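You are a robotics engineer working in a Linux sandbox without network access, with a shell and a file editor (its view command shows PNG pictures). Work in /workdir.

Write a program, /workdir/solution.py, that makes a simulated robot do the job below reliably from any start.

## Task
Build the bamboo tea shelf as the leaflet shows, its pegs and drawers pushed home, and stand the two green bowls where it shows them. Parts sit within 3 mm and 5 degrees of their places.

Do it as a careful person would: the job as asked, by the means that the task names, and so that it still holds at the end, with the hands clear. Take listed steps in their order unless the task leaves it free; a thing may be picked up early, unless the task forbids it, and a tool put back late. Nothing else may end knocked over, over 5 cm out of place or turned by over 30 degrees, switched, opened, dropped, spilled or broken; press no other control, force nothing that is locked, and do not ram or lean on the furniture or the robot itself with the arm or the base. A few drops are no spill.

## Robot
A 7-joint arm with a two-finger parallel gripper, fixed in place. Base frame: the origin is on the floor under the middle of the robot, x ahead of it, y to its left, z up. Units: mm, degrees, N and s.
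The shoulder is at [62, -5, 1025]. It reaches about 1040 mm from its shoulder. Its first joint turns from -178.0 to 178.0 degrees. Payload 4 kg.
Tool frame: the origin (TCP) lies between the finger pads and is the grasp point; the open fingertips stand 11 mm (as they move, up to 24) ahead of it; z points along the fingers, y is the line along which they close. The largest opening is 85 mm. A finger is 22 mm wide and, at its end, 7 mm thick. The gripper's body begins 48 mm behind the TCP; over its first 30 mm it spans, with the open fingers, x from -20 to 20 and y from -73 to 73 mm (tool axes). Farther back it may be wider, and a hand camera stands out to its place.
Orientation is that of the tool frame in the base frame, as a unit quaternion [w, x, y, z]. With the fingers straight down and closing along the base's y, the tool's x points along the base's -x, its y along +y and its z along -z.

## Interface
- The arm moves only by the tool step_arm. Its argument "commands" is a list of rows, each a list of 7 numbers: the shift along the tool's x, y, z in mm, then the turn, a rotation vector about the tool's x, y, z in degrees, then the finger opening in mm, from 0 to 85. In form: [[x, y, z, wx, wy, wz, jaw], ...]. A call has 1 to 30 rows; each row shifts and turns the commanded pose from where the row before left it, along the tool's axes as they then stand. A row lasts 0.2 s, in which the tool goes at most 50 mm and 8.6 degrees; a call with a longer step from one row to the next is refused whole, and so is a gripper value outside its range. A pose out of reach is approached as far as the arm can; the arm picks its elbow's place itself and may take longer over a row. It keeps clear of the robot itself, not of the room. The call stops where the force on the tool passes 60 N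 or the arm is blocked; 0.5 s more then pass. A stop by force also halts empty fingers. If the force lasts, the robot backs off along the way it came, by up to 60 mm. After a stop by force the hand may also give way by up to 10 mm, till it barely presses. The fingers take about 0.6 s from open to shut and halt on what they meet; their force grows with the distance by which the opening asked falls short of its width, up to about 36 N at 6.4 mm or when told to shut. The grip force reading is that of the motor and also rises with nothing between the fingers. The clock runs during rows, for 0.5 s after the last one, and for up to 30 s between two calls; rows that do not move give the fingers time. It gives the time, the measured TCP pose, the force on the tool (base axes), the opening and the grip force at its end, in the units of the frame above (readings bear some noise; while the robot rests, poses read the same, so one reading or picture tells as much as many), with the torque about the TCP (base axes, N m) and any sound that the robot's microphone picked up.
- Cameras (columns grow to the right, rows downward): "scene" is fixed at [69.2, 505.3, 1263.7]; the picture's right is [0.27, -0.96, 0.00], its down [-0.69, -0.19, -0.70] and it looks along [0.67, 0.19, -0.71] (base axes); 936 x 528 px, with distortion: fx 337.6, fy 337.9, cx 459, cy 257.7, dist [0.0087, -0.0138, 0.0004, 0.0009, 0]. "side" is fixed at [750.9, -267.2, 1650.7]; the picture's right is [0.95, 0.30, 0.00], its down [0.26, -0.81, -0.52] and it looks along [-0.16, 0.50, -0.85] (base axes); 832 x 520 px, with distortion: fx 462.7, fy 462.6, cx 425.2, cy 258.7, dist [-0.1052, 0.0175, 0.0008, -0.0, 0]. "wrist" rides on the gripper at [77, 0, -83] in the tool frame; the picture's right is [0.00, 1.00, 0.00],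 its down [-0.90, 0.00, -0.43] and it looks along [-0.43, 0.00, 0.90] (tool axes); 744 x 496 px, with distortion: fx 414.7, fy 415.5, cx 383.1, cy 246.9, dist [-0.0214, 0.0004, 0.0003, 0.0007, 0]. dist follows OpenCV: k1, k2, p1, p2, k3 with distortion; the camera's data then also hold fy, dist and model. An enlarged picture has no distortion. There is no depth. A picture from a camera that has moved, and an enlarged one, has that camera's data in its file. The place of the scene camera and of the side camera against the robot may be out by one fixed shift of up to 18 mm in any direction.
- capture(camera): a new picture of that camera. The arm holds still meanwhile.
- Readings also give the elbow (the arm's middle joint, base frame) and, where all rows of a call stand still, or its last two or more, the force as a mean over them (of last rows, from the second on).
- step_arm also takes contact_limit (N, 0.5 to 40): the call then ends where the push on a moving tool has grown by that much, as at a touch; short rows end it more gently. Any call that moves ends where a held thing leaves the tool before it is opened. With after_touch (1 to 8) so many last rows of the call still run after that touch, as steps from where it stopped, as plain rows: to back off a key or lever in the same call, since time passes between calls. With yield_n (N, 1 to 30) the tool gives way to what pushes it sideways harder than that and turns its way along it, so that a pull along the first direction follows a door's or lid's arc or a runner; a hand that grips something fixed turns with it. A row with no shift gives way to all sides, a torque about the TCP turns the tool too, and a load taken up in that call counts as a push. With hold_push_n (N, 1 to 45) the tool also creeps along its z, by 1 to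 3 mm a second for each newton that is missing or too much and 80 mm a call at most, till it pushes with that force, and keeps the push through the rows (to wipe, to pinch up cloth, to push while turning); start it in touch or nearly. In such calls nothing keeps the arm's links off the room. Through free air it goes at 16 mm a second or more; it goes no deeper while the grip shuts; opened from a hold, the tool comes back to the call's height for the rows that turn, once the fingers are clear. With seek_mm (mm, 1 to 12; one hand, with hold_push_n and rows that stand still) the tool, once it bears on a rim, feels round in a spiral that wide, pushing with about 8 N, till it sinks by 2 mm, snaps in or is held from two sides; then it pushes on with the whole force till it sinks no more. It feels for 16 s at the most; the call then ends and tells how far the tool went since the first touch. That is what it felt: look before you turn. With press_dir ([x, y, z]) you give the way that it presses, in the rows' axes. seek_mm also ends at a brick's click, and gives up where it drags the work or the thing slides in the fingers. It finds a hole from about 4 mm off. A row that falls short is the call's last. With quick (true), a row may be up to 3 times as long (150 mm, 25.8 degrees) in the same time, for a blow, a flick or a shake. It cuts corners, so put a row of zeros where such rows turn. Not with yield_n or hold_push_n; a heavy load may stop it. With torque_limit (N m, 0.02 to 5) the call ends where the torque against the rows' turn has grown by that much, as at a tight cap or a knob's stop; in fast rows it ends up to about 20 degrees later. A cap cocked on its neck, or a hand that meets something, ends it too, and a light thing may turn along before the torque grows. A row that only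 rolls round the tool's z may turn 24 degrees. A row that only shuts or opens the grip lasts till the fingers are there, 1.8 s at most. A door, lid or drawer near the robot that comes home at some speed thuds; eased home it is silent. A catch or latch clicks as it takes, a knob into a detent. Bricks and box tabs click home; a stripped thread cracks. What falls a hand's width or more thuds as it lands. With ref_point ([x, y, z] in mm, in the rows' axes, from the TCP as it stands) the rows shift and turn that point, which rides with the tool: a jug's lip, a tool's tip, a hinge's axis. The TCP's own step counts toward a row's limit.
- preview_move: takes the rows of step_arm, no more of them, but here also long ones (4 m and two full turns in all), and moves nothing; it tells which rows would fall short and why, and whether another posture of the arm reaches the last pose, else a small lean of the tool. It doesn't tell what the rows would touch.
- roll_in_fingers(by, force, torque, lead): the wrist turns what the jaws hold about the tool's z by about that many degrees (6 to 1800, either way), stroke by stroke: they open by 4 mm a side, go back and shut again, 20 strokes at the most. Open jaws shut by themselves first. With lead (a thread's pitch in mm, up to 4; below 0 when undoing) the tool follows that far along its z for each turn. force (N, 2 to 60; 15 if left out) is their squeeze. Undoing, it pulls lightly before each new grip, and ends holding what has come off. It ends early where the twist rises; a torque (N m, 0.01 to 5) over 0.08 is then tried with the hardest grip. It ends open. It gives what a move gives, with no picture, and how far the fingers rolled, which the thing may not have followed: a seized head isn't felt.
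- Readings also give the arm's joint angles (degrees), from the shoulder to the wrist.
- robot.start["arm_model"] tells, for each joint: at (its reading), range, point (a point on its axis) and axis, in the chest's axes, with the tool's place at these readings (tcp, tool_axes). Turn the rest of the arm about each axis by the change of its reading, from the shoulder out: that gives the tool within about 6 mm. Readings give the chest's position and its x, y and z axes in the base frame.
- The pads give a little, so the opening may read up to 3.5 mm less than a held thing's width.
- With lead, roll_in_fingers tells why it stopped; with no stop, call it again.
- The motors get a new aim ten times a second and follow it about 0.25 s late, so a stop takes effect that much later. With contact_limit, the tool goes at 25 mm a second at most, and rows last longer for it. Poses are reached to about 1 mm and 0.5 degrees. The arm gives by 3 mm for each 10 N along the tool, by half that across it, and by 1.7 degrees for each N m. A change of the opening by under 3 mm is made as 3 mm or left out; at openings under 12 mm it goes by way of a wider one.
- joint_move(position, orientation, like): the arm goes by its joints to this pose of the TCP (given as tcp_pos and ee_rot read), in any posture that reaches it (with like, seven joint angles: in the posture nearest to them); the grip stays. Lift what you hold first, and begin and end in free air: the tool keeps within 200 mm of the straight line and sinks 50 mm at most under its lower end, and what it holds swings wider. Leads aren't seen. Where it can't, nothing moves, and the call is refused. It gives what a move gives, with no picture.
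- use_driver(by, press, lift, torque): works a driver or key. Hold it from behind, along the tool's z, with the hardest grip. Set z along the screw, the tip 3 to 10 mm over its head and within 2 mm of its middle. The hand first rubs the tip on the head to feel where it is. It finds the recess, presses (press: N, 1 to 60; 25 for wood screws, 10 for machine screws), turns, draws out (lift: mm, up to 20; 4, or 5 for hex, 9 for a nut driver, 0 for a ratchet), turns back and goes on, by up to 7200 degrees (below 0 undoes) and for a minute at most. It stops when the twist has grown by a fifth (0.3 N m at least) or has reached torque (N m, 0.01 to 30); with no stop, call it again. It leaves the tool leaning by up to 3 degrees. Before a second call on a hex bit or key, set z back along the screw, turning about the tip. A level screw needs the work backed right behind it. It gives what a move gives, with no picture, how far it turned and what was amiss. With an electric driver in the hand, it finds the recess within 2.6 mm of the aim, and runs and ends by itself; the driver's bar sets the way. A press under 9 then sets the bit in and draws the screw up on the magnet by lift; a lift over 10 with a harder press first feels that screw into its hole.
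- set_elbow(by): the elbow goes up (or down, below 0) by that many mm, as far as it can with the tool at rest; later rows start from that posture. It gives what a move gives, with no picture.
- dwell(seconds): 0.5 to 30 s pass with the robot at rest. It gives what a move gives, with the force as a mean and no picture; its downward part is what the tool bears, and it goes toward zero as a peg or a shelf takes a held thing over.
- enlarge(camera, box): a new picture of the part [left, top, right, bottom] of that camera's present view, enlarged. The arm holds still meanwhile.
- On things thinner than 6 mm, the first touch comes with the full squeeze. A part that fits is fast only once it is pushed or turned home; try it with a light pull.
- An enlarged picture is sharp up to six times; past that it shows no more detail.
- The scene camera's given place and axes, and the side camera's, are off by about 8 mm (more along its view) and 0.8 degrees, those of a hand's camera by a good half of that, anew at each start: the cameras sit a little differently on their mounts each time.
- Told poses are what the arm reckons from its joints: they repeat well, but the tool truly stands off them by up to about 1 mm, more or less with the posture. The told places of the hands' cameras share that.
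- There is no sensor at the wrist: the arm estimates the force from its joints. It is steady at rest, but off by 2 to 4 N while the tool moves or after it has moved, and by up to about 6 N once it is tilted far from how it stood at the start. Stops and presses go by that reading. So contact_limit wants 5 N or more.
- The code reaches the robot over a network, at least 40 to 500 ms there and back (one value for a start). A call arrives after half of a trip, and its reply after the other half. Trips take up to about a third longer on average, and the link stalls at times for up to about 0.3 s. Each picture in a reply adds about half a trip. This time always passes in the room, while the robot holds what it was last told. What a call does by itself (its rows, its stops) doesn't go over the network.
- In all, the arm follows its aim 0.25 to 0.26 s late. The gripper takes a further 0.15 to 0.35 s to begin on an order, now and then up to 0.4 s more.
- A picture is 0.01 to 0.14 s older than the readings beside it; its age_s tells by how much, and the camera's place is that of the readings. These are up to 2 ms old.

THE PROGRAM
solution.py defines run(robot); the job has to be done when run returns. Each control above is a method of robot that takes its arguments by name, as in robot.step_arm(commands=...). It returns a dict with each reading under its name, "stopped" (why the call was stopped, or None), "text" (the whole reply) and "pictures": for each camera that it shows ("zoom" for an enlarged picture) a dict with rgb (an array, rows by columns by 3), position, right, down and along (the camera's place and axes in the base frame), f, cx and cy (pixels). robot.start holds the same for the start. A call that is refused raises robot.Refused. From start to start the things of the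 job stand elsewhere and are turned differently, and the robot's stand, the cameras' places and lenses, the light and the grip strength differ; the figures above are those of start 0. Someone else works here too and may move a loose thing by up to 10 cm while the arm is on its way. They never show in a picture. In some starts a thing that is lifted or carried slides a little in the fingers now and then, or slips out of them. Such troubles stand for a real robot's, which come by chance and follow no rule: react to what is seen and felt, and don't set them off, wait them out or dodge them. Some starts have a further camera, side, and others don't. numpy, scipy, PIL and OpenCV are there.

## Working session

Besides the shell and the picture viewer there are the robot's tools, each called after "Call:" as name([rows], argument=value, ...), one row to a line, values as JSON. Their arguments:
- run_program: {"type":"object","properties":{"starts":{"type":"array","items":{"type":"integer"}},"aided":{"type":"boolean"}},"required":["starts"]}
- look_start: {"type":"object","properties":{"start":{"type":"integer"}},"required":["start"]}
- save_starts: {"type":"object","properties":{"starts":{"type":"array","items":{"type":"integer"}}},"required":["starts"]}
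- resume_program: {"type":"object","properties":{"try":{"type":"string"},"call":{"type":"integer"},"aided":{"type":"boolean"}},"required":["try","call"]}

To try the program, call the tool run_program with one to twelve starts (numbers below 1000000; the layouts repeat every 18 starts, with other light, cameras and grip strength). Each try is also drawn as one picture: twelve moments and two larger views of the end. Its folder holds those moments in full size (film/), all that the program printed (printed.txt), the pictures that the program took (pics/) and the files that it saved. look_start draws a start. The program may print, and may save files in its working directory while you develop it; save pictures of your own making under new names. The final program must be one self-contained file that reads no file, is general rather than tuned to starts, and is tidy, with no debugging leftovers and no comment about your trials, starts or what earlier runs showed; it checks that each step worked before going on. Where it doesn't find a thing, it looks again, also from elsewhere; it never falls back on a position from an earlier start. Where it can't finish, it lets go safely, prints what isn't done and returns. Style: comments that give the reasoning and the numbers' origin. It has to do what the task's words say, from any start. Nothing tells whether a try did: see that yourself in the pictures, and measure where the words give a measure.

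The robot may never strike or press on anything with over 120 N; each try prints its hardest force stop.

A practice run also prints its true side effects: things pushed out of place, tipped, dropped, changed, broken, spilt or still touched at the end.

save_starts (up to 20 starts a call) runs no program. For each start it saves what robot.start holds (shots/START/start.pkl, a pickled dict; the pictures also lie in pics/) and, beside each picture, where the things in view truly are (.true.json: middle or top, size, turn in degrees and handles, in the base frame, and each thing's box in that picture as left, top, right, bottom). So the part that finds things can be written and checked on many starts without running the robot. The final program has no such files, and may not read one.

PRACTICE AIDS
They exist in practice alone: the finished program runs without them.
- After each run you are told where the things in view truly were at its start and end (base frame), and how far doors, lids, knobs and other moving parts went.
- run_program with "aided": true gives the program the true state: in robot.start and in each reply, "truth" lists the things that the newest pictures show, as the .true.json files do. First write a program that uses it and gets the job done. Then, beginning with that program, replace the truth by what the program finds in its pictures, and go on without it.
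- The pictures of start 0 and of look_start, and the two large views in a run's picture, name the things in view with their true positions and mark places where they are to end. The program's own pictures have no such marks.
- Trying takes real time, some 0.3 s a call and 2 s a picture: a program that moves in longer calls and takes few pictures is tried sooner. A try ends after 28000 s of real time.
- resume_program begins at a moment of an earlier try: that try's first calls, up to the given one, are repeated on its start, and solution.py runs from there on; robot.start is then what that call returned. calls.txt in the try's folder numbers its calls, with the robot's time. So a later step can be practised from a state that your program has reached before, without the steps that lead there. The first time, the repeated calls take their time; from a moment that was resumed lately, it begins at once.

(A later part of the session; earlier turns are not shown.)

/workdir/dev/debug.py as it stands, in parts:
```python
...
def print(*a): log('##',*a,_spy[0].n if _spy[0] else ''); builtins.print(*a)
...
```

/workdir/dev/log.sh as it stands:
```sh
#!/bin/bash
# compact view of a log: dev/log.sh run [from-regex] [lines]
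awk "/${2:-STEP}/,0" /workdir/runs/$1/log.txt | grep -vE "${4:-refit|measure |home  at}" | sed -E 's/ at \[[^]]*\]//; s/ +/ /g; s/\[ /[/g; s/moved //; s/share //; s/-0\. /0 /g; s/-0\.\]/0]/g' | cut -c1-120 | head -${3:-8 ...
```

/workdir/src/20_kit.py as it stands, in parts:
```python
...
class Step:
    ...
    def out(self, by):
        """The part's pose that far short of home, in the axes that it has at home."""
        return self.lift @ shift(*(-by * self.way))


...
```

Call:
run_program(starts=[12,14,15,26])

```text
start 12: the program ran to its end; ended at 1366 s after 731 calls; force stops 0; side effects: none; picture: runs/025_start12/film.png
truly, at the start (base frame, mm): shelf plinth middle [471.0, -197.0, 745.0], turned -77.0 degrees; short upright middle [446.0, 120.0, 770.0], turned -88.0 degrees; short upright middle [448.0, 74.0, 770.0], turned -88.0 degrees; short upright middle [450.0, 28.0, 770.0], turned -88.0 degrees; tall upright middle [443.0, 212.0, 793.0], turned -88.0 degrees; tall upright middle [445.0, 166.0, 793.0], turned -88.0 degrees; long shelf board middle [428.0, -403.0, 751.0], turned 0.0 degrees; short shelf board middle [383.0, -491.0, 751.0], turned 0.0 degrees; locking peg middle [325.0, 152.0, 746.0], turned -51.0 degrees; small tea drawer middle [377.0, -651.0, 755.0], turned 3.0 degrees; locking peg middle [349.0, -82.0, 738.0], turned 140.0 degrees; small tea drawer middle [712.0, -523.0, 751.0], turned 97.0 degrees; celadon tea bowl middle [540.0, 217.0, 754.0], turned -170.0 degrees; celadon tea bowl middle [571.0, 38.0, 754.0], turned -88.0 degrees; second shelf parts board middle [428.0, -495.0, 738.0], turned -90.0 degrees
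truly, at the end (base frame, mm): shelf plinth middle [471.0, -198.0, 745.0], turned -77.0 degrees; short upright middle [507.0, -307.0, 772.0], turned 104.0 degrees; short upright middle [481.0, -195.0, 772.0], turned -77.0 degrees; short upright middle [455.0, -83.0, 772.0], turned 102.0 degrees; tall upright middle [487.0, -224.0, 849.0], turned -77.0 degrees; tall upright middle [460.0, -108.0, 849.0], turned 103.0 degrees; long shelf board middle [481.0, -195.0, 799.0], turned -77.0 degrees; short shelf board middle [473.0, -166.0, 879.0], turned -77.0 degrees; locking peg middle [460.0, -110.0, 892.0], turned -77.0 degrees; small tea drawer middle [460.0, -141.0, 771.0], turned -77.0 degrees; locking peg middle [487.0, -221.0, 892.0], turned 103.0 degrees; small tea drawer middle [486.0, -253.0, 771.0], turned -77.0 degrees; celadon tea bowl middle [473.0, -167.0, 900.0], turned 177.0 degrees; celadon tea bowl middle [500.0, -281.0, 820.0], turned -36.0 degrees; shelf leaflet middle [752.0, -217.0, 863.0], turned -89.0 degrees
The tea shelf is built and the bowls stand on it.

start 14: the program ran to its end; ended at 1064 s after 649 calls; force stops 0; side effects: none; picture: runs/025_start14/film.png
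truly, at the start (base frame, mm): shelf plinth middle [511.0, -201.0, 745.0], turned -91.0 degrees; short upright middle [488.0, 120.0, 770.0], turned -90.0 degrees; short upright middle [488.0, 74.0, 770.0], turned -90.0 degrees; short upright middle [488.0, 28.0, 770.0], turned -90.0 degrees; tall upright middle [488.0, 212.0, 793.0], turned -90.0 degrees; tall upright middle [488.0, 166.0, 793.0], turned -90.0 degrees; long shelf board middle [478.0, -403.0, 751.0], turned 0.0 degrees; short shelf board middle [433.0, -491.0, 751.0], turned 0.0 degrees; locking peg middle [338.0, 155.0, 746.0], turned -147.0 degrees; small tea drawer middle [338.0, -608.0, 759.0], turned -17.0 degrees; locking peg middle [379.0, -46.0, 738.0], turned 53.0 degrees; small tea drawer middle [742.0, -474.0, 751.0], turned 84.0 degrees; celadon tea bowl middle [560.0, 143.0, 754.0], turned 101.0 degrees; celadon tea bowl middle [641.0, 43.0, 746.0], turned -24.0 degrees; first shelf parts board middle [478.0, 120.0, 739.0], turned -90.0 degrees
truly, at the end (base frame, mm): shelf plinth middle [511.0, -201.0, 745.0], turned -91.0 degrees; short upright middle [521.0, -202.0, 772.0], turned 89.0 degrees; short upright middle [524.0, -87.0, 772.0], turned -91.0 degrees; short upright middle [518.0, -317.0, 772.0], turned -91.0 degrees; tall upright middle [520.0, -232.0, 849.0], turned 89.0 degrees; tall upright middle [523.0, -112.0, 849.0], turned 89.0 degrees; long shelf board middle [521.0, -202.0, 799.0], turned -91.0 degrees; short shelf board middle [521.0, -172.0, 879.0], turned -91.0 degrees; locking peg middle [521.0, -229.0, 892.0], turned 89.0 degrees; small tea drawer middle [513.0, -144.0, 771.0], turned -92.0 degrees; locking peg middle [522.0, -115.0, 892.0], turned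 -91.0 degrees; small tea drawer middle [511.0, -259.0, 771.0], turned -91.0 degrees; celadon tea bowl middle [519.0, -290.0, 820.0], turned -128.0 degrees; celadon tea bowl middle [521.0, -172.0, 900.0], turned 13.0 degrees; shelf leaflet middle [789.0, -151.0, 863.0], turned -91.0 degrees
The tea shelf is built and the bowls stand on it.

start 15: the program ran to its end; ended at 1186 s after 692 calls; force stops 0; side effects: none; picture: runs/025_start15/film.png
truly, at the start (base frame, mm): shelf plinth middle [490.0, 309.0, 745.0], turned -43.0 degrees; short upright middle [260.0, 501.0, 770.0], turned -45.0 degrees; short upright middle [293.0, 468.0, 770.0], turned -45.0 degrees; short upright middle [325.0, 436.0, 770.0], turned -45.0 degrees; tall upright middle [195.0, 566.0, 793.0], turned -45.0 degrees; tall upright middle [228.0, 533.0, 793.0], turned -45.0 degrees; long shelf board middle [645.0, 126.0, 751.0], turned 42.0 degrees; short shelf board middle [670.0, 31.0, 751.0], turned 42.0 degrees; locking peg middle [209.0, 451.0, 746.0], turned -13.0 degrees; small tea drawer middle [720.0, -117.0, 759.0], turned 118.0 degrees; locking peg middle [196.0, 372.0, 746.0], turned -129.0 degrees; small tea drawer middle [857.0, 140.0, 757.0], turned -131.0 degrees; celadon tea bowl middle [287.0, 605.0, 754.0], turned -45.0 degrees; celadon tea bowl middle [426.0, 615.0, 746.0], turned 31.0 degrees; first shelf parts board middle [253.0, 494.0, 739.0], turned -45.0 degrees
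truly, at the end (base frame, mm): shelf plinth middle [490.0, 310.0, 745.0], turned -43.0 degrees; short upright middle [414.0, 396.0, 772.0], turned 137.0 degrees; short upright middle [498.0, 317.0, 772.0], turned 137.0 degrees; short upright middle [581.0, 238.0, 772.0], turned 137.0 degrees; tall upright middle [433.0, 379.0, 849.0], turned -43.0 degrees; tall upright middle [520.0, 297.0, 849.0], turned -43.0 degrees; long shelf board middle [498.0, 317.0, 799.0], turned -43.0 degrees; short shelf board middle [477.0, 338.0, 879.0], turned -43.0 degrees; locking peg middle [435.0, 378.0, 892.0], turned -44.0 degrees; small tea drawer middle [450.0, 351.0, 771.0], turned -43.0 degrees; locking peg middle [519.0, 299.0, 892.0], turned 137.0 degrees; small tea drawer middle [534.0, 272.0, 771.0], turned -43.0 degrees; celadon tea bowl middle [562.0, 257.0, 820.0], turned -81.0 degrees; celadon tea bowl middle [475.0, 338.0, 900.0], turned 105.0 degrees; shelf leaflet middle [713.0, 503.0, 863.0], turned -51.0 degrees
The tea shelf is built and the bowls stand on it.

start 26: the program ran to its end; ended at 1297 s after 753 calls; force stops 0; side effects: none; picture: runs/025_start26/film.png
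truly, at the start (base frame, mm): shelf plinth middle [516.0, 343.0, 745.0], turned -42.0 degrees; short upright middle [296.0, 536.0, 770.0], turned -45.0 degrees; short upright middle [328.0, 503.0, 770.0], turned -45.0 degrees; short upright middle [361.0, 471.0, 770.0], turned -45.0 degrees; tall upright middle [231.0, 601.0, 793.0], turned -45.0 degrees; tall upright middle [263.0, 568.0, 793.0], turned -45.0 degrees; long shelf board middle [679.0, 128.0, 751.0], turned 53.0 degrees; short shelf board middle [722.0, 39.0, 751.0], turned 53.0 degrees; locking peg middle [211.0, 477.0, 746.0], turned 138.0 degrees; small tea drawer middle [764.0, -51.0, 759.0], turned 61.0 degrees; locking peg middle [383.0, 321.0, 738.0], turned -73.0 degrees; small tea drawer middle [897.0, 103.0, 759.0], turned 26.0 degrees; celadon tea bowl middle [440.0, 739.0, 746.0], turned 58.0 degrees; celadon tea bowl middle [473.0, 667.0, 746.0], turned 125.0 degrees
truly, at the end (base frame, mm): shelf plinth middle [516.0, 344.0, 745.0], turned -42.0 degrees; short upright middle [608.0, 274.0, 772.0], turned 138.0 degrees; short upright middle [523.0, 351.0, 772.0], turned -42.0 degrees; short upright middle [438.0, 429.0, 772.0], turned -42.0 degrees; tall upright middle [545.0, 332.0, 849.0], turned -42.0 degrees; tall upright middle [456.0, 413.0, 849.0], turned -43.0 degrees; long shelf board middle [523.0, 352.0, 799.0], turned -42.0 degrees; short shelf board middle [501.0, 373.0, 879.0], turned 138.0 degrees; locking peg middle [459.0, 411.0, 892.0], turned -43.0 degrees; small tea drawer middle [474.0, 384.0, 771.0], turned -41.0 degrees; locking peg middle [543.0, 334.0, 892.0], turned 138.0 degrees; small tea drawer middle [559.0, 306.0, 771.0], turned -42.0 degrees;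 celadon tea bowl middle [588.0, 292.0, 820.0], turned 112.0 degrees; celadon tea bowl middle [502.0, 374.0, 900.0], turned 21.0 degrees; shelf leaflet middle [743.0, 533.0, 863.0], turned -55.0 degrees
Trouble: the short upright does not go in.
Trouble: the fingers did not close on the bowl.
The tea shelf is built and the bowls stand on it.
```

```bash
cd /workdir && cat > dev/chk.py <<'E'
"""lines: name | plinth x y | three short uprights | two tall | short board | two pegs | two drawers | two bowls (x y each)"""
import sys,numpy as np
for l in sys.stdin:
    if not l.strip(): continue
    name,*v=l.split(); P=np.array(v,float).reshape(-1,2); o=P[0]; U=P[1:4]
    d=max((a-b for a in U for b in U),key=np.linalg.norm); ex=d/np.linalg.norm(d); ey=np.array([-ex[1],ex[0]])
    if (U.mean(0)-o)@ey<0: ex,ey=-ex,-ey
    Q=np.c_[(P-o)@ex,(P-o)@ey][1:]
    G=[('up',[(-115,10),(0,10),(115,10)]),('tall',[(-90,10),(30,10)]),('sb',[(-30,10)]),('peg',[(-86.5,10),(26.5,10)]),('drw',[(-57.5,1.5),(57.5,1.5)]),('bowl',[(-30,10),(88,10)])]
    i=0;out=[];worst=0
    for k,g in G:
        q=Q[i:i+len(g)]; i+=len(g); e=q[np.argsort(q[:,0])]-g; worst=max(worst,np.linalg.norm(e,axis=1).max())
        out.append(k+' '+' '.join(f'({a:.1f},{b:.1f})' for a,b in e))
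    print(name,f'worst {worst:.1f} |',' '.join(out[2:]))
E
python3 dev/chk.py <<'E'
12 471 -198 507 -307 481 -195 455 -83 487 -224 460 -108 473 -166 460 -110 487 -221 460 -141 486 -253 473 -167 500 -281
14 511 -201 521 -202 524 -87 518 -317 520 -232 523 -112 521 -172 521 -229 522 -115 513 -144 511 -259 519 -290 521 -172
15 490 310 414 396 498 317 581 238 433 379 520 297 477 338 435 378 519 299 450 351 534 272 562 257 475 338
26 516 344 608 274 523 351 438 429 545 332 456 413 501 373 459 411 543 334 474 384 559 306 588 292 502 374
E
for r in 12 14 15 26; do echo "== $r"; dev/log.sh 025_start$r 'STEP 7' 400 'STOP touch|fit[0-9]+ ' | grep -E 'ENTERED|Trouble|SWAY|MEASURE bowl' | awk '{printf "%s %s %s %s; ", $1,$2,$3,$4}'; echo; grep -c PICK runs/025_start$r/log.txt; done; dev/log.sh 025_start26 'STEP 0' 60 'fitted|fit_held' | cut -c1-90 | awk '/STEP 3/{exit} {print}'
```

```text
12 worst 1.9 | sb (-0.7,-0.8) peg (-1.7,-0.8) (-0.5,0.4) drw (-0.5,0.7) (-0.5,0.7) bowl (0.3,-1.0) (-0.6,-0.5)
14 worst 1.4 | sb (0.7,-0.8) peg (0.2,-1.2) (1.2,0.7) drw (0.5,-1.0) (0.5,0.0) bowl (0.7,-0.8) (0.8,0.3)
15 worst 2.9 | sb (1.3,1.4) peg (-0.2,1.6) (2.1,1.9) drw (0.3,0.8) (0.6,1.1) bowl (-0.1,0.0) (0.7,1.0)
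26 worst 2.8 | sb (-0.6,1.3) peg (-0.8,1.1) (0.2,0.8) drw (-0.5,-0.2) (-0.1,-0.6) bowl (-0.6,2.7) (0.2,0.1)
== 12
ENTERED 6.9 nominal [7.2; ENTERED 16.7 nominal [17.; ENTERED 6.9 nominal [7.6; ENTERED 16.0 nominal [17.; MEASURE bowl [0.1 -0.2; MEASURE bowl [0.6 -0.5; MEASURE bowl [0.3 0; MEASURE bowl [0.5 -0.7; 
16
== 14
ENTERED 7.0 nominal [7.5; ENTERED 16.6 nominal [17.4; ENTERED 7.3 nominal [7.4; ENTERED 16.3 nominal [17.1; MEASURE bowl [0.2 0.3; MEASURE bowl [0.5 -0.7; MEASURE bowl [0.3 0.5; MEASURE bowl [0.5 -0.6; 
14
== 15
ENTERED 7.6 nominal [7.7; ENTERED 16.9 nominal [17.1; ENTERED 7.0 nominal [7.7; ENTERED 16.5 nominal [17.2; MEASURE bowl [-0.5 -0.6; MEASURE bowl [-1. -1.4; MEASURE bowl [-0.2 -0.4; MEASURE bowl [-1.1 -1.5; 
15
== 26
ENTERED 7.5 nominal [8.1; ENTERED 17.3 nominal [17.8; ENTERED 7.7 nominal [7.5; ENTERED 17.2 nominal [17.2; ## Trouble: the fingers; MEASURE bowl [0.3 -0.7; MEASURE bowl [-0.7 1.8; MEASURE bowl [0.5 -0.9; MEASURE bowl [-0.8 1.8; 
16
STEP 0 short upright 51 t 77
 PICK short upright [360. 472. 770.] cost -0.3 grip [0 0. 39.] 56 [-1. 0. 0] lean 1 0 51
 fit026 frame [0.6 -0.6 -0.8 0. 0 -0.1] 0.92 n 254 pic 67
 fit029 frame [0.4 -0.3 -0.4 0 0 0. ] 0.94 n 356 pic 73
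 fit030 home [0. 0. -0.4 0 0 0. ] 0.93 n 356 pic 73
 [75] STOP touch
 fit032 frame [0.4 -0.2 0. 0. 0 0 ] 0.96 n 119 pic 78
 fit033 home [0. 0 0. 0. 0 0] 0.95 n 119 pic 78
 way_left [-0.8 -0.1 -0.1 -0.1 0.5 0 ] F [0.4 1. 0.4]
 fit034 frame [-0.5 0.5 -0.4 0. 0 0.1] 0.96 n 451 pic 82
 fit035 way_left short_upright [-0.2 -0.1 0.2 -0.2 0.1 0.1] 0.97 n 131 pic 82
 MEASURE short upright [-0.2 -0.1 0.2 -0.2 0.1 0.1]
STEP 1 short upright 82 t 102
 PICK short upright [328. 503. 770.] cost -0.3 grip [0 0. 39.] 56 [-1. 0. 0] lean 0 0 82
 fit043 frame [-0.4 0. -0.7 0. 0. -0.1] 0.90 n 186 pic 97
 fit046 frame [0 0 -0.2 0. 0. 0. ] 0.94 n 275 pic 103
 fit047 home [0 0 -0.2 0. 0. 0 ] 0.94 n 273 pic 103
 fit049 frame [0. -0.1 0 0. 0. 0 ] 1.00 n 111 pic 108
 fit050 home [0. 0 0. 0. 0. 0] 1.00 n 111 pic 108
 way_left [-0.2 0.5 -0.1 0 0 -0.2] F [-1. -0.1 4.2]
 fit051 frame [-0.2 -0.2 -0.1 0 0 0. ] 0.93 n 422 pic 112
 fit052 way_left short_upright [-0.1 0.2 -0.1 0 0.1 -0.2] 0.98 n 131 pic 112
 MEASURE short upright [-0.1 0.2 -0.1 0 0.1 -0.2]
STEP 2 short upright 112 t 123
 PICK short upright [295. 535. 770.] cost -0.3 grip [0 0. 39.] 56 [-1. 0. 0] lean 0 0 112
 fit062 frame [0.5 0.2 -0.4 0. 0. 0. ] 0.85 n 183 pic 129
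 fit069 frame [0 -0.1 -0.2 0. 0. 0. ] 0.91 n 250 pic 135
 fit070 home [0 0 -0.2 0. 0. 0. ] 0.91 n 250 pic 135
 [137] STOP touch
 [140] STOP touch
 [143] STOP touch
 fit074 frame [-0.1 0. -0.1 0. 0. 0. ] 0.91 n 252 pic 146
 fit075 home [0 0. -0.1 0. 0. 0 ] 0.91 n 252 pic 146
 [148] STOP touch
 [151] STOP touch
 [154] STOP touch
 fit079 frame [-0.1 0.2 -0.2 0. 0. 0. ] 0.94 n 245 pic 157
 fit080 home [0. 0. -0.2 0. 0. 0 ] 0.94 n 245 pic 157
 [159] STOP touch
 [162] STOP touch
 [165] STOP touch
 fit084 frame [-0.1 -0.2 -0.3 0. 0. 0 ] 0.91 n 252 pic 168
 fit085 home [0 0 -0.3 0. 0. 0. ] 0.91 n 253 pic 168
 [170] STOP touch
 [173] STOP touch
 [176] STOP touch
## Trouble: the short upright does not go in. 177
STEP 2 short upright 180 t 170
 fit101 frame [0.1 0.4 -0.6 0. 0. 0 ] 0.90 n 184 pic 183
 fit104 frame [0. -0.3 -0.1 0. 0. 0. ] 0.92 n 250 pic 189
 fit105 home [0 0 -0.1 0. 0. 0. ] 0.92 n 250 pic 189
 [191] STOP touch
 fit107 frame [0. -0.1 0 0. 0. 0. ] 1.00 n 94 pic 194
 fit108 home [0. 0 0 0. 0. 0.] 1.00 n 94 pic 194
 way_left [-0.2 0.4 0.2 0. 0.2 -0.1] F [-0.8 -0.1 1.4]
 fit109 frame [0 0.1 -0.1 0 0. 0.2] 0.97 n 256 pic 198
 fit110 way_left short_upright [0. 0.1 0.1 -0.2 -0.1 -0.2] 0.98 n 131 pic 198
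 MEASURE short upright [0. 0.1 0.1 -0.2 -0.1 -0.2]
```

```bash
cd /workdir; wc -l src/*.py; cat src/10_geometry.py src/20_kit.py
```

```text
   207 src/10_geometry.py
   242 src/20_kit.py
   367 src/30_vision.py
   225 src/50_arm.py
   238 src/60_job.py
   251 src/70_survey.py
   431 src/80_build.py
   155 src/90_main.py
  2116 total
import collections
import contextlib
import functools
import itertools

import cv2
import numpy as np
from scipy import ndimage
from scipy.spatial import ConvexHull, cKDTree
from scipy.spatial.transform import Rotation

# ------------------------------------------------------------------ poses
# A pose is a 4 x 4 matrix; lengths are mm, angles degrees.

EX, EY, EZ = np.eye(3)


def unit(v):
    v = np.asarray(v, float)
    return v / np.maximum(np.linalg.norm(v, axis=-1, keepdims=True), 1e-12)


def pose(rot=None, at=(0, 0, 0)):
    T = np.eye(4)
    if rot is not None:
        T[:3, :3] = rot
    T[:3, 3] = at
    return T


def shift(x=0.0, y=0.0, z=0.0):
    return pose(None, (x, y, z))


def turn(axis, degrees):
    return pose(Rotation.from_rotvec(unit(axis) * np.radians(degrees)).as_matrix())


def raised(T, height):
    return shift(z=height) @ T


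def backed(T, way):
    return T @ shift(z=-way)


def inv(T):
    return pose(T[:3, :3].T, -T[:3, :3].T @ T[:3, 3])


def apply(T, points):
    return np.asarray(points, float) @ T[:3, :3].T + T[:3, 3]


def rotvec(R):
    return np.degrees(Rotation.from_matrix(R[:3, :3]).as_rotvec())


def small_pose(d):
    """The pose of a shift d[:3] and a rotation vector d[3:]."""
    return pose(Rotation.from_rotvec(np.radians(d[3:])).as_matrix(), d[:3])


def difference(A, B):
    """Shift and rotation vector that lead from pose A to pose B, in A's axes."""
    D = inv(A) @ B
    return np.r_[D[:3, 3], rotvec(D)]


def distance(A, B):
    d = difference(A, B)
    return np.linalg.norm(d[:3]), np.linalg.norm(d[3:])


def blend(path, step):
    """The poses of a path, with more between them so that they lie a step (or a quarter as many degrees) apart."""
    poses = [path[0]]
    for A, B in zip(path, path[1:]):
        d = difference(A, B)
        count = int(max(np.linalg.norm(d[:3]), 4 * np.linalg.norm(d[3:])) / step) + 1
        poses += [A @ small_pose(d * (i + 1) / count) for i in range(count)]
    return poses


def heading(v):
    return np.degrees(np.arctan2(v[1], v[0]))


def lean(T):
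    """The angle between a pose's z axis and the vertical."""
    return np.degrees(np.arccos(np.clip(T[2, 2], -1, 1)))


def wrap(degrees):
    return (degrees + 180) % 360 - 180


# ------------------------------------------------------------------ shapes

def box(x0, x1, y0, y1, z0, z1):
    return np.array(list(itertools.product((x0, x1), (y0, y1), (z0, z1))), float)


def prism(outline, axis, lo, hi):
    """A convex outline, given in the two other axes, drawn out along an axis."""
    return np.vstack([np.insert(np.array(outline, float), axis, end, axis=1) for end in (lo, hi)])


def ring(radius, level, axis=2, centre=(0, 0), sides=32):
    a = np.arange(sides) * 2 * np.pi / sides
    flat = np.c_[np.cos(a), np.sin(a)] * radius + centre
    return np.insert(flat, axis, level, axis=1)


def slotted(x0, x1, y0, y1, z0, z1, slots, y_mid, width, length):
    """A board with through slots across it at the x places `slots`, as boxes."""
    a, b = y_mid - length / 2, y_mid + length / 2
    cuts = [x0] + [x + s * width / 2 for x in slots for s in (-1, 1)] + [x1]
    return [box(x0, x1, y0, a, z0, z1), box(x0, x1, b, y1, z0, z1)] + [
        box(lo, hi, a, b, z0, z1) for lo, hi in zip(cuts[::2], cuts[1::2])]


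class Shape:
    """A rigid thing as a union of convex pieces, each with a colour.

    It knows the points along its visible edges (for fitting it to pictures),
    which sight lines it blocks and how near a point is to it.
    """

    def __init__(self, pieces, spacing=2.0, circles=()):
        self.colours = [c for c, _ in pieces]
        self.pieces = [np.asarray(v, float) for _, v in pieces]
        self.corners = np.vstack(self.pieces)
        self.lo, self.hi = self.corners.min(0), self.corners.max(0)
        self.middle = (self.lo + self.hi) / 2
        self.radius = np.linalg.norm(self.corners - self.middle, axis=1).max()
        hulls = [ConvexHull(v) for v in self.pieces]
        self.planes = [np.unique(np.round(h.equations, 6), axis=0) for h in hulls]
        if spacing:
            self._sample_edges(hulls, spacing, circles)

    def _sample_edges(self, hulls, spacing, circles):
        rows = []
        for hull in hulls:
            for i, simplex in enumerate(hull.simplices):
                for k, j in enumerate(hull.neighbors[i]):
                    n1, n2 = hull.equations[i, :3], hull.equations[j, :3]
                    if j < i or n1 @ n2 > 0.9999:
                        continue
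                    a, b = hull.points[np.delete(simplex, k)]
                    count = max(1, int(np.linalg.norm(b - a) / spacing))
                    for t in (np.arange(count) + 0.5) / count:
                        rows.append(np.r_[a + t * (b - a), unit(b - a), n1, n2])
        rows = np.array(rows)
        # Seams between pieces are no edges: round a true edge the solid fills
        # clearly less, or clearly more, than half a circle.
        a = (np.arange(24) + 0.5) * np.pi / 12
        u, v = rows[:, 6:9], np.cross(rows[:, 3:6], rows[:, 6:9])
        probes = rows[:, None, :3] + 0.2 * (np.cos(a)[:, None] * u[:, None] + np.sin(a)[:, None] * v[:, None])
        filled = (self.gap(probes.reshape(-1, 3)) < 0).reshape(len(rows), -1).mean(1)
        # The facets of a round piece show only where they form its outline.
        facet = (np.sum(rows[:, 6:9] * rows[:, 9:12], 1) > 0.9) & (filled < 0.55)
        keep = facet | (filled < 0.42) | ((filled > 0.58) & (filled < 0.95))
        rows, facet, hollow = rows[keep], facet[keep], filled[keep] > 0.58
        # Sharp edges are eased by about half a millimetre, so they show a little inside the corner.
        rows[:, :3] -= 0.12 * (rows[:, 6:9] + rows[:, 9:12]) * ~(facet | hollow)[:, None]
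        for circle in circles:
            along = unit(np.roll(circle, -1, 0) - np.roll(circle, 1, 0))
            rows = np.vstack([rows, np.c_[circle, along, np.zeros((len(circle), 6))]])
            facet, hollow = (np.r_[flag, np.zeros(len(circle), bool)] for flag in (facet, hollow))
        self.points, self.along = rows[:, :3], rows[:, 3:6]
        self.normal_a, self.normal_b = rows[:, 6:9], rows[:, 9:12]
        self.facet, self.hollow = facet, hollow

    @staticmethod
    def union(placed):
        """One shape out of several, each at a pose."""
        whole = Shape([(c, apply(T, v)) for shape, T in placed for c, v in zip(shape.colours, shape.pieces)], 0)
        whole.points = np.vstack([apply(T, shape.points) for shape, T in placed])
        for name in ("along", "normal_a", "normal_b"):
            setattr(whole, name, np.vstack([getattr(shape, name) @ T[:3, :3].T for shape, T in placed]))
        for name in ("facet", "hollow"):
            setattr(whole, name, np.concatenate([getattr(shape, name) for shape, _ in placed]))
        return whole

    def gap(self, points):
        """How far points lie outside (below 0: inside); near corners it errs low."""
        return np.min([(points @ p[:, :3].T + p[:, 3]).max(1) for p in self.planes], axis=0)

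    def blocks(self, points, eye, grow=-0.2):
        """Which of the lines from points to the eye pass through the shape."""
        rays = eye - points
        t = np.clip(np.sum((self.middle - points) * rays, 1) / np.sum(rays * rays, 1), 0, 1)
        near = np.linalg.norm(points + t[:, None] * rays - self.middle, axis=1) < self.radius + 2 * max(grow, 0)
        hit = np.zeros(len(points), bool)
        if not near.any():
            return hit
        points, rays = points[near], rays[near]
        for p in self.planes:
            height, rate = points @ p[:, :3].T + p[:, 3] - grow, rays @ p[:, :3].T
            rate = np.where(np.abs(rate) < 1e-9, 1e-9, rate)
            cross = -height / rate
            enter = np.where(rate < 0, cross, 0).max(1).clip(0)
            leave = np.where(rate > 0, cross, 1).min(1)
            hit[near] |= enter < leave
        return hit

# ------------------------------------------------------------------ the kit
# Sizes are measured on the parts; places are taken from the leaflet's drawings.
# Each part's frame is the shelf's as it is built: x to the right seen from the
# front, y to the back, z up, with the origin on the face that the part rests on.

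BAMBOO, WALNUT, GREEN, BRASS, GREY, PRINT = range(6)

SLOT_W, SLOT_L = 11.0, 31.0
LOW_X = (-115.0, 0.0, 115.0)      # the short uprights along the plinth
TALL_X = (-90.0, 30.0)            # the tall uprights along the long board
ROW_Y = 10.0                      # the row of slots, behind the plinth's middle
SHEET = turn(EX, 60.5)            # the leaflet's sheet, which leans back on its stand


def tenon(z_root, z_end):
    """A 30 x 10 mm tenon, its two narrow sides chamfered at the end."""
    z_bevel = z_end - np.sign(z_end - z_root) * 1.5
    return prism([(-15, z_root), (15, z_root), (15, z_bevel), (13.5, z_end), (-13.5, z_end), (-15, z_bevel)], 0, -5, 5)


def coloured(colour, pieces):
    return [(colour, piece) for piece in pieces]


def knob(radius_a, y_a, radius_b, y_b):
    return np.vstack([ring(r, y, 1, (0, 22.5), 16) for r, y in ((radius_a, y_a), (radius_b, y_b))])


SHAPES = {
    "plinth": Shape(coloured(WALNUT, slotted(-138, 138, -45, 45, 0, 20, LOW_X, ROW_Y, SLOT_W, SLOT_L)
                             + [box(-138, 138, 39, 45, 20, 30)]), 3.0),
    "short upright": Shape(coloured(BAMBOO, [box(-5, 5, -28, 28, 0, 44), tenon(0, -9), tenon(44, 53)])),
    "tall upright": Shape(coloured(BAMBOO, [
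        box(-5, 5, -28, 28, 0, 70), tenon(0, -9), box(-5, 5, -15, 15, 70, 79.5),
        box(-5, 5, -15, -4.7, 79.5, 89.3), box(-5, 5, 4.7, 15, 79.5, 89.3), tenon(89.3, 100)])),
    "long board": Shape(coloured(BAMBOO, slotted(-130, 130, -28, 28, 0, 10, sorted(LOW_X + TALL_X), 0, SLOT_W, SLOT_L)), 3.0),
    "short board": Shape(coloured(BAMBOO, slotted(-88, 88, -28, 28, 0, 10, (-60, 60), 0, SLOT_W, SLOT_L)), 3.0),
    "peg": Shape(coloured(WALNUT, [
        box(-15, 0, -8, 8, 0, 17),
        prism([(0, -4), (26, -4), (32, -2.5), (32, 2.5), (26, 4), (0, 4)], 2, 0, 8)]), 1.0),
    "drawer": Shape([(WALNUT, box(-51.5, 51.5, -28, -23, 3, 43))] + coloured(BAMBOO, [
        box(-51.5, 51.5, -28, 28, 0, 3), box(-51.5, 51.5, 24.5, 28, 3, 42),
        box(-51.5, -48, -23, 24.5, 3, 42), box(48, 51.5, -23, 24.5, 3, 42)]) + coloured(BRASS, [
        knob(4, -28, 4, -33), knob(4, -33, 7, -36), knob(7, -36, 7, -45)])),
    "bowl": Shape(coloured(GREEN, [np.vstack([ring(15.5, 0), ring(15.5, 4)]), np.vstack([ring(15.5, 4), ring(25, 32)])]),
                  circles=[ring(22.5, 32, sides=48)]),
    # The two grey boards that the parts come on; each has its origin on the table under its middle.
    "rack": Shape(coloured(GREY, [box(-130, 130, -145, 145, 0, 8), box(-111, 111, -19, 39, 8, 18)]), 4.0),
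    "mat": Shape(coloured(GREY, [box(-135, 135, -145, 145, 0, 8)]), 4.0),
    # The leaflet with its stand, the origin in the middle of its lower edge. It is found by its largest
    # drawing, the shelf from above.
    "leaflet": Shape(coloured(PRINT, [prism([(0, 0), (151, 267), (195, 267), (195, 0)], 0, -212, 212)]), 0),
    "drawing": Shape([(colour, apply(SHEET, piece)) for colour, piece in (
        (WALNUT, box(8, 191, 18, 78, -0.6, 0)), (BAMBOO, box(13.5, 185.5, 36, 73.5, 0, 0.6)),
        (GREEN, box(70, 90, 45, 65, 0, 0.3)))], 3.0, [apply(SHEET, ring(16.5, 0.7, centre=(x, 55))) for x in (79.5, 158)]),
}
FIXTURES = ("rack", "mat", "leaflet")
FRAME = ("plinth", "short upright", "long board", "tall upright", "short board")

# How many of each there are, the large ones first: what they cover need not be searched again.
LOOSE = {"long board": 1, "short board": 1, "tall upright": 2, "drawer": 2, "short upright": 3, "bowl": 2, "peg": 2}

SAME = np.eye(4)


def flipped(height):
    return shift(z=height) @ turn(EX, 180)


# The turns after which a part looks and fits the same.
TWINS = {
    "short upright": [a @ b for a in (SAME, turn(EZ, 180)) for b in (SAME, flipped(44))],
    "tall upright": [SAME, turn(EZ, 180)],
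    "long board": [SAME, flipped(10)],
    "short board": [a @ b for a in (SAME, turn(EZ, 180)) for b in (SAME, flipped(10))],
    "bowl": [turn(EZ, a) for a in range(0, 360, 15)],
}

# The ways in which a part can lie: first as it is built, then as it may come to rest after a fall.
RESTS = {
    "short upright": [SAME, turn(EY, 90)],
    "tall upright": [SAME, turn(EY, 90)],
    "peg": [SAME, turn(EX, 90), turn(EX, -90), turn(EX, 180), turn(EY, -90)],
    "drawer": [SAME, turn(EX, -90), turn(EX, 180), turn(EY, 90), turn(EY, -90)],
    "bowl": [SAME, turn(EX, 180), turn(EX, 71)],
}

# Of these, the ways in which it stands firmly enough to be set down.
STAGE_RESTS = {**RESTS, "short upright": [turn(EY, 90)], "tall upright": [turn(EY, 90)]}

# A fallen part may also lean on something.
TILTS = [turn(axis, angle) for angle in (15, -15, 35, -35) for axis in (EX, EY)]

# Where a part can be set down to be taken anew: the parts of the grey boards that are flat.
SPOTS = {"rack": [(x, y) for x in (-65, 0, 65) for y in (-84, 92)], "mat": [(75, y) for y in (-80, 0, 80)]}


class Step:
    """A part's place in the shelf's axes and its way into it.

    way: the direction in which it goes home, in its own axes.
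    engage: how far from home it first meets the parts of the kinds `base`.
    short: how far from home the fingers let go of it; it is pushed from there.
    """

    def __init__(self, kind, place, base, engage, way=-EZ, short=0.0):
        self.kind, self.place, self.base = kind, place, base
        self.engage, self.way, self.short = engage, way, short
        self.level = way[2] == 0
        # A part that slides in is held just above the surface that it will rest on: a peg has 1.3 mm of
        # play in height, a drawer 2 mm.
        self.lift = shift(z=0.6 * self.level)
        self.hover = self.out(engage + (6 if self.level else 13))
        self.approach = [raised(self.hover, 30), self.hover, self.out(short)]

    def out(self, by):
        """The part's pose that far short of home, in the axes that it has at home."""
        return self.lift @ shift(*(-by * self.way))


def leaning(kind, place, sway):
    """A place in the shelf's axes with the upper frame swayed along the shelf. The joints' play lets the tall
    uprights (70 mm high, 10 thick) tip on their shoulders till the short board is about 10 mm over."""
    if kind == "tall upright":
        return raised(place, abs(sway) / 14) @ turn(EY, np.degrees(sway / 70))
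    return shift(sway * (place[2, 3] - 74) / 70, 0, abs(sway) / 7) @ place if place[2, 3] > 100 else place


# The leaflet's steps 2 to 8; in step 1 the plinth stays where it lies.
STEPS = (
    [Step("short upright", shift(x, ROW_Y, 20), ["plinth"], 9) for x in LOW_X]
    + [Step("long board", shift(0, ROW_Y, 64), ["short upright"], 9)]
    + [Step("tall upright", shift(x, ROW_Y, 74), ["long board"], 9) for x in TALL_X]
    + [Step("short board", shift(-30, ROW_Y, 144), ["tall upright"], 30)]
    + [Step("peg", shift(x, ROW_Y, 154) @ turn(EZ, yaw), ["tall upright", "short board"], 32, EX, 14)
       for x, yaw in ((-95, 0), (35, 180))]
    + [Step("drawer", shift(x, ROW_Y, 20), ["short upright", "long board"], 56, EY, 40) for x in (-57.5, 57.5)]
    + [Step("bowl", shift(x, ROW_Y, z), FRAME, 0) for x, z in ((88, 74), (-30, 154))])


# ------------------------------------------------------------------ the hand

CAMERA_IN_TOOL = pose(np.array([[0, 1, 0], [-0.903, 0, -0.429], [-0.429, 0, 0.903]]).T, (77, 0, -83.3))


def tip_reach(gap):
    """How far the fingertips stand ahead of the TCP: 11 mm open, 24 mm nearly shut,
    on the arc of the fingers' 57 mm links."""
    return np.sqrt(57.15 ** 2 - (gap / 2 - 5.4) ** 2) - 33.0


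def finger_pieces(gap):
    """Each finger's pad, its carrier, and its linkage. The linkage's outer joint swings on a 32 mm link, so the
    hand, 146 mm wide there when open, is still 126 mm wide when shut."""
    g, tip = gap / 2, tip_reach(gap)
    swing = np.radians(33.7) - np.arcsin((g - 5.4) / 57.15)
    y, z = 30.6 + 31.7 * np.cos(swing), -83.5 + 31.7 * np.sin(swing)
    one = [box(-11, 11, g, g + 7, tip - 38, tip),
           prism([(g + 7, tip - 3), (g + 12, tip - 7), (g + 17, tip - 34), (g + 30, tip - 46), (g + 30, tip - 58),
                  (g + 1, tip - 52), (g + 1, tip - 38)], 0, -11, 11),
           prism([(g + 2, tip - 46), (g + 8, tip - 39), (g + 32, tip - 49), (y + 9, z + 4), (y + 9, z - 6),
                  (38, -100), (8, -100)], 0, -20, 20)]
    return one + [piece * (1, -1, 1) for piece in one]


@functools.lru_cache(64)
def finger_shape(gap):
    return Shape(coloured(GREY, finger_pieces(gap)), 0)


def skin(pieces, spacing):
    """Points about `spacing` apart all over the surfaces of convex pieces."""
    points = []
    for piece in pieces:
        for a, b, c in piece[ConvexHull(piece).simplices]:
            n = int(max(np.linalg.norm(b - a), np.linalg.norm(c - a), np.linalg.norm(c - b)) / spacing) + 1
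            i, j = np.nonzero(np.add.outer(np.arange(n + 1), np.arange(n + 1)) <= n)
            points.append(a + np.outer(i / n, b - a) + np.outer(j / n, c - a))
    points = np.vstack(points)
    return points[np.unique(np.round(points / (0.7 * spacing)), axis=0, return_index=True)[1]]


# The gripper's body, the wrist behind it, and the hand camera on its bracket.
HAND_BODY = skin([box(-20, 20, -40, 40, -80, -48), np.vstack([ring(40, -78, sides=12), ring(50, -310, sides=12)]),
                  box(45, 110, -25, 25, -125, -68), box(30, 90, -48, 48, -205, -135)], 10)


@functools.lru_cache(None)
def hand_points(gap):
    """Points on the whole hand with the fingers that far open, in the tool's axes."""
    pieces = finger_pieces(gap)
    return np.vstack([skin(pieces[0::3], 3.5), skin(pieces[1::3], 5), skin(pieces[2::3], 9), HAND_BODY])


# Where the pads may bear on a part: the point between them, the axis along which they close, the width
# there, how far the fingertips may reach past the point (the best first), and a cost against other pinches.
PINCHES = {
    "short upright": [((0, 0, 32), EY, 56, (12, 3, -2, -6), 0)],
    "tall upright": [((0, 0, 58), EY, 56, (12, 3, -2, -6), 0)],
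    "long board": [((x, 0, 5), EY, 56, (9, 4) if x else (4, 1), abs(x) / 25) for x in (0, -20, 20, -40, 40)],
    "short board": [((x, 0, 5), EY, 56, (8, 4), abs(x) / 25) for x in (0, -20, 20, -40, 40)],
    "peg": [((-12, 0, 8.5), EY, 16, (4.5, 2, -1), 0), ((-7.5, 0, 8.5), EY, 16, (4.5, 1, -2, -4), 0.5),
            ((-7.5, 0, 8.5), EZ, 17, (5, 1, -3), 0.5), ((-7.5, 0, 8.5), EX, 15, (-2,), 3),
            ((14, 0, 4), EY, 8, (2, 0), 3), ((14, 0, 4), EZ, 8, (2, 0), 3)],
    "drawer": [((0, -42, 22.5), EX, 14, (9, 6), 0.5)]
    + [((x, -25.5, 34), EY, 5, (10, 5), 0) for x in (-28, 28)]
    + [((x, -9, 34), EX, 3.5, (10, 5), 0.2) for x in (-49.75, 49.75)]
    + [((x, 0, 28), EY, 56, (12, 4), 0.2) for x in (-22, 22)],
    "bowl": [((0, 0, 30), EY, 49.5, (12, 8), 0)],
}


class Grip:
    """A pose of the tool in a part's axes, with the part's width between the pads."""

    def __init__(self, kind, tool, width, opening, cost):
        self.kind, self.tool, self.width, self.opening, self.cost = kind, tool, width, opening, cost
        self.round = kind == "bowl" or (kind, width) == ("drawer", 14)

    def feels_right(self, gap):
        """The pads give by up to 3.5 mm, and empty fingers shut to 0."""
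        return max(self.width - 4, 1.5) < gap < self.width + 3

    def fits(self):
        """Whether only the pads touch the part, and the open hand gets on and off it."""
        def room(way, gap):
            return SHAPES[self.kind].gap(apply(backed(self.tool, way), hand_points(round(gap)))).min()
        return room(0, self.width + 3) > 0.5 and all(room(way, self.opening) > 1.5 for way in (0, 12, 25))


@functools.lru_cache(None)
def grips(kind):
    """Every pinch from every side, ten degrees apart, with the camera one way round or the other."""
    found = []
    for point, axis, width, depths, cost in PINCHES[kind]:
        for angle, y, (rank, depth) in itertools.product(range(0, 360, 10), (axis, -axis), enumerate(depths)):
            z = apply(turn(axis, angle), np.roll(axis, 1))
            tool = pose(np.c_[np.cross(y, z), y, z], point + z * (depth - tip_reach(width)))
            # The fingers open by 17 mm more than the width; by 9 mm where there is no room for that.
            found += [Grip(kind, tool, width, width + extra, cost + 0.5 * rank + (extra < 10)) for extra in (17, 9)]
    return found
```

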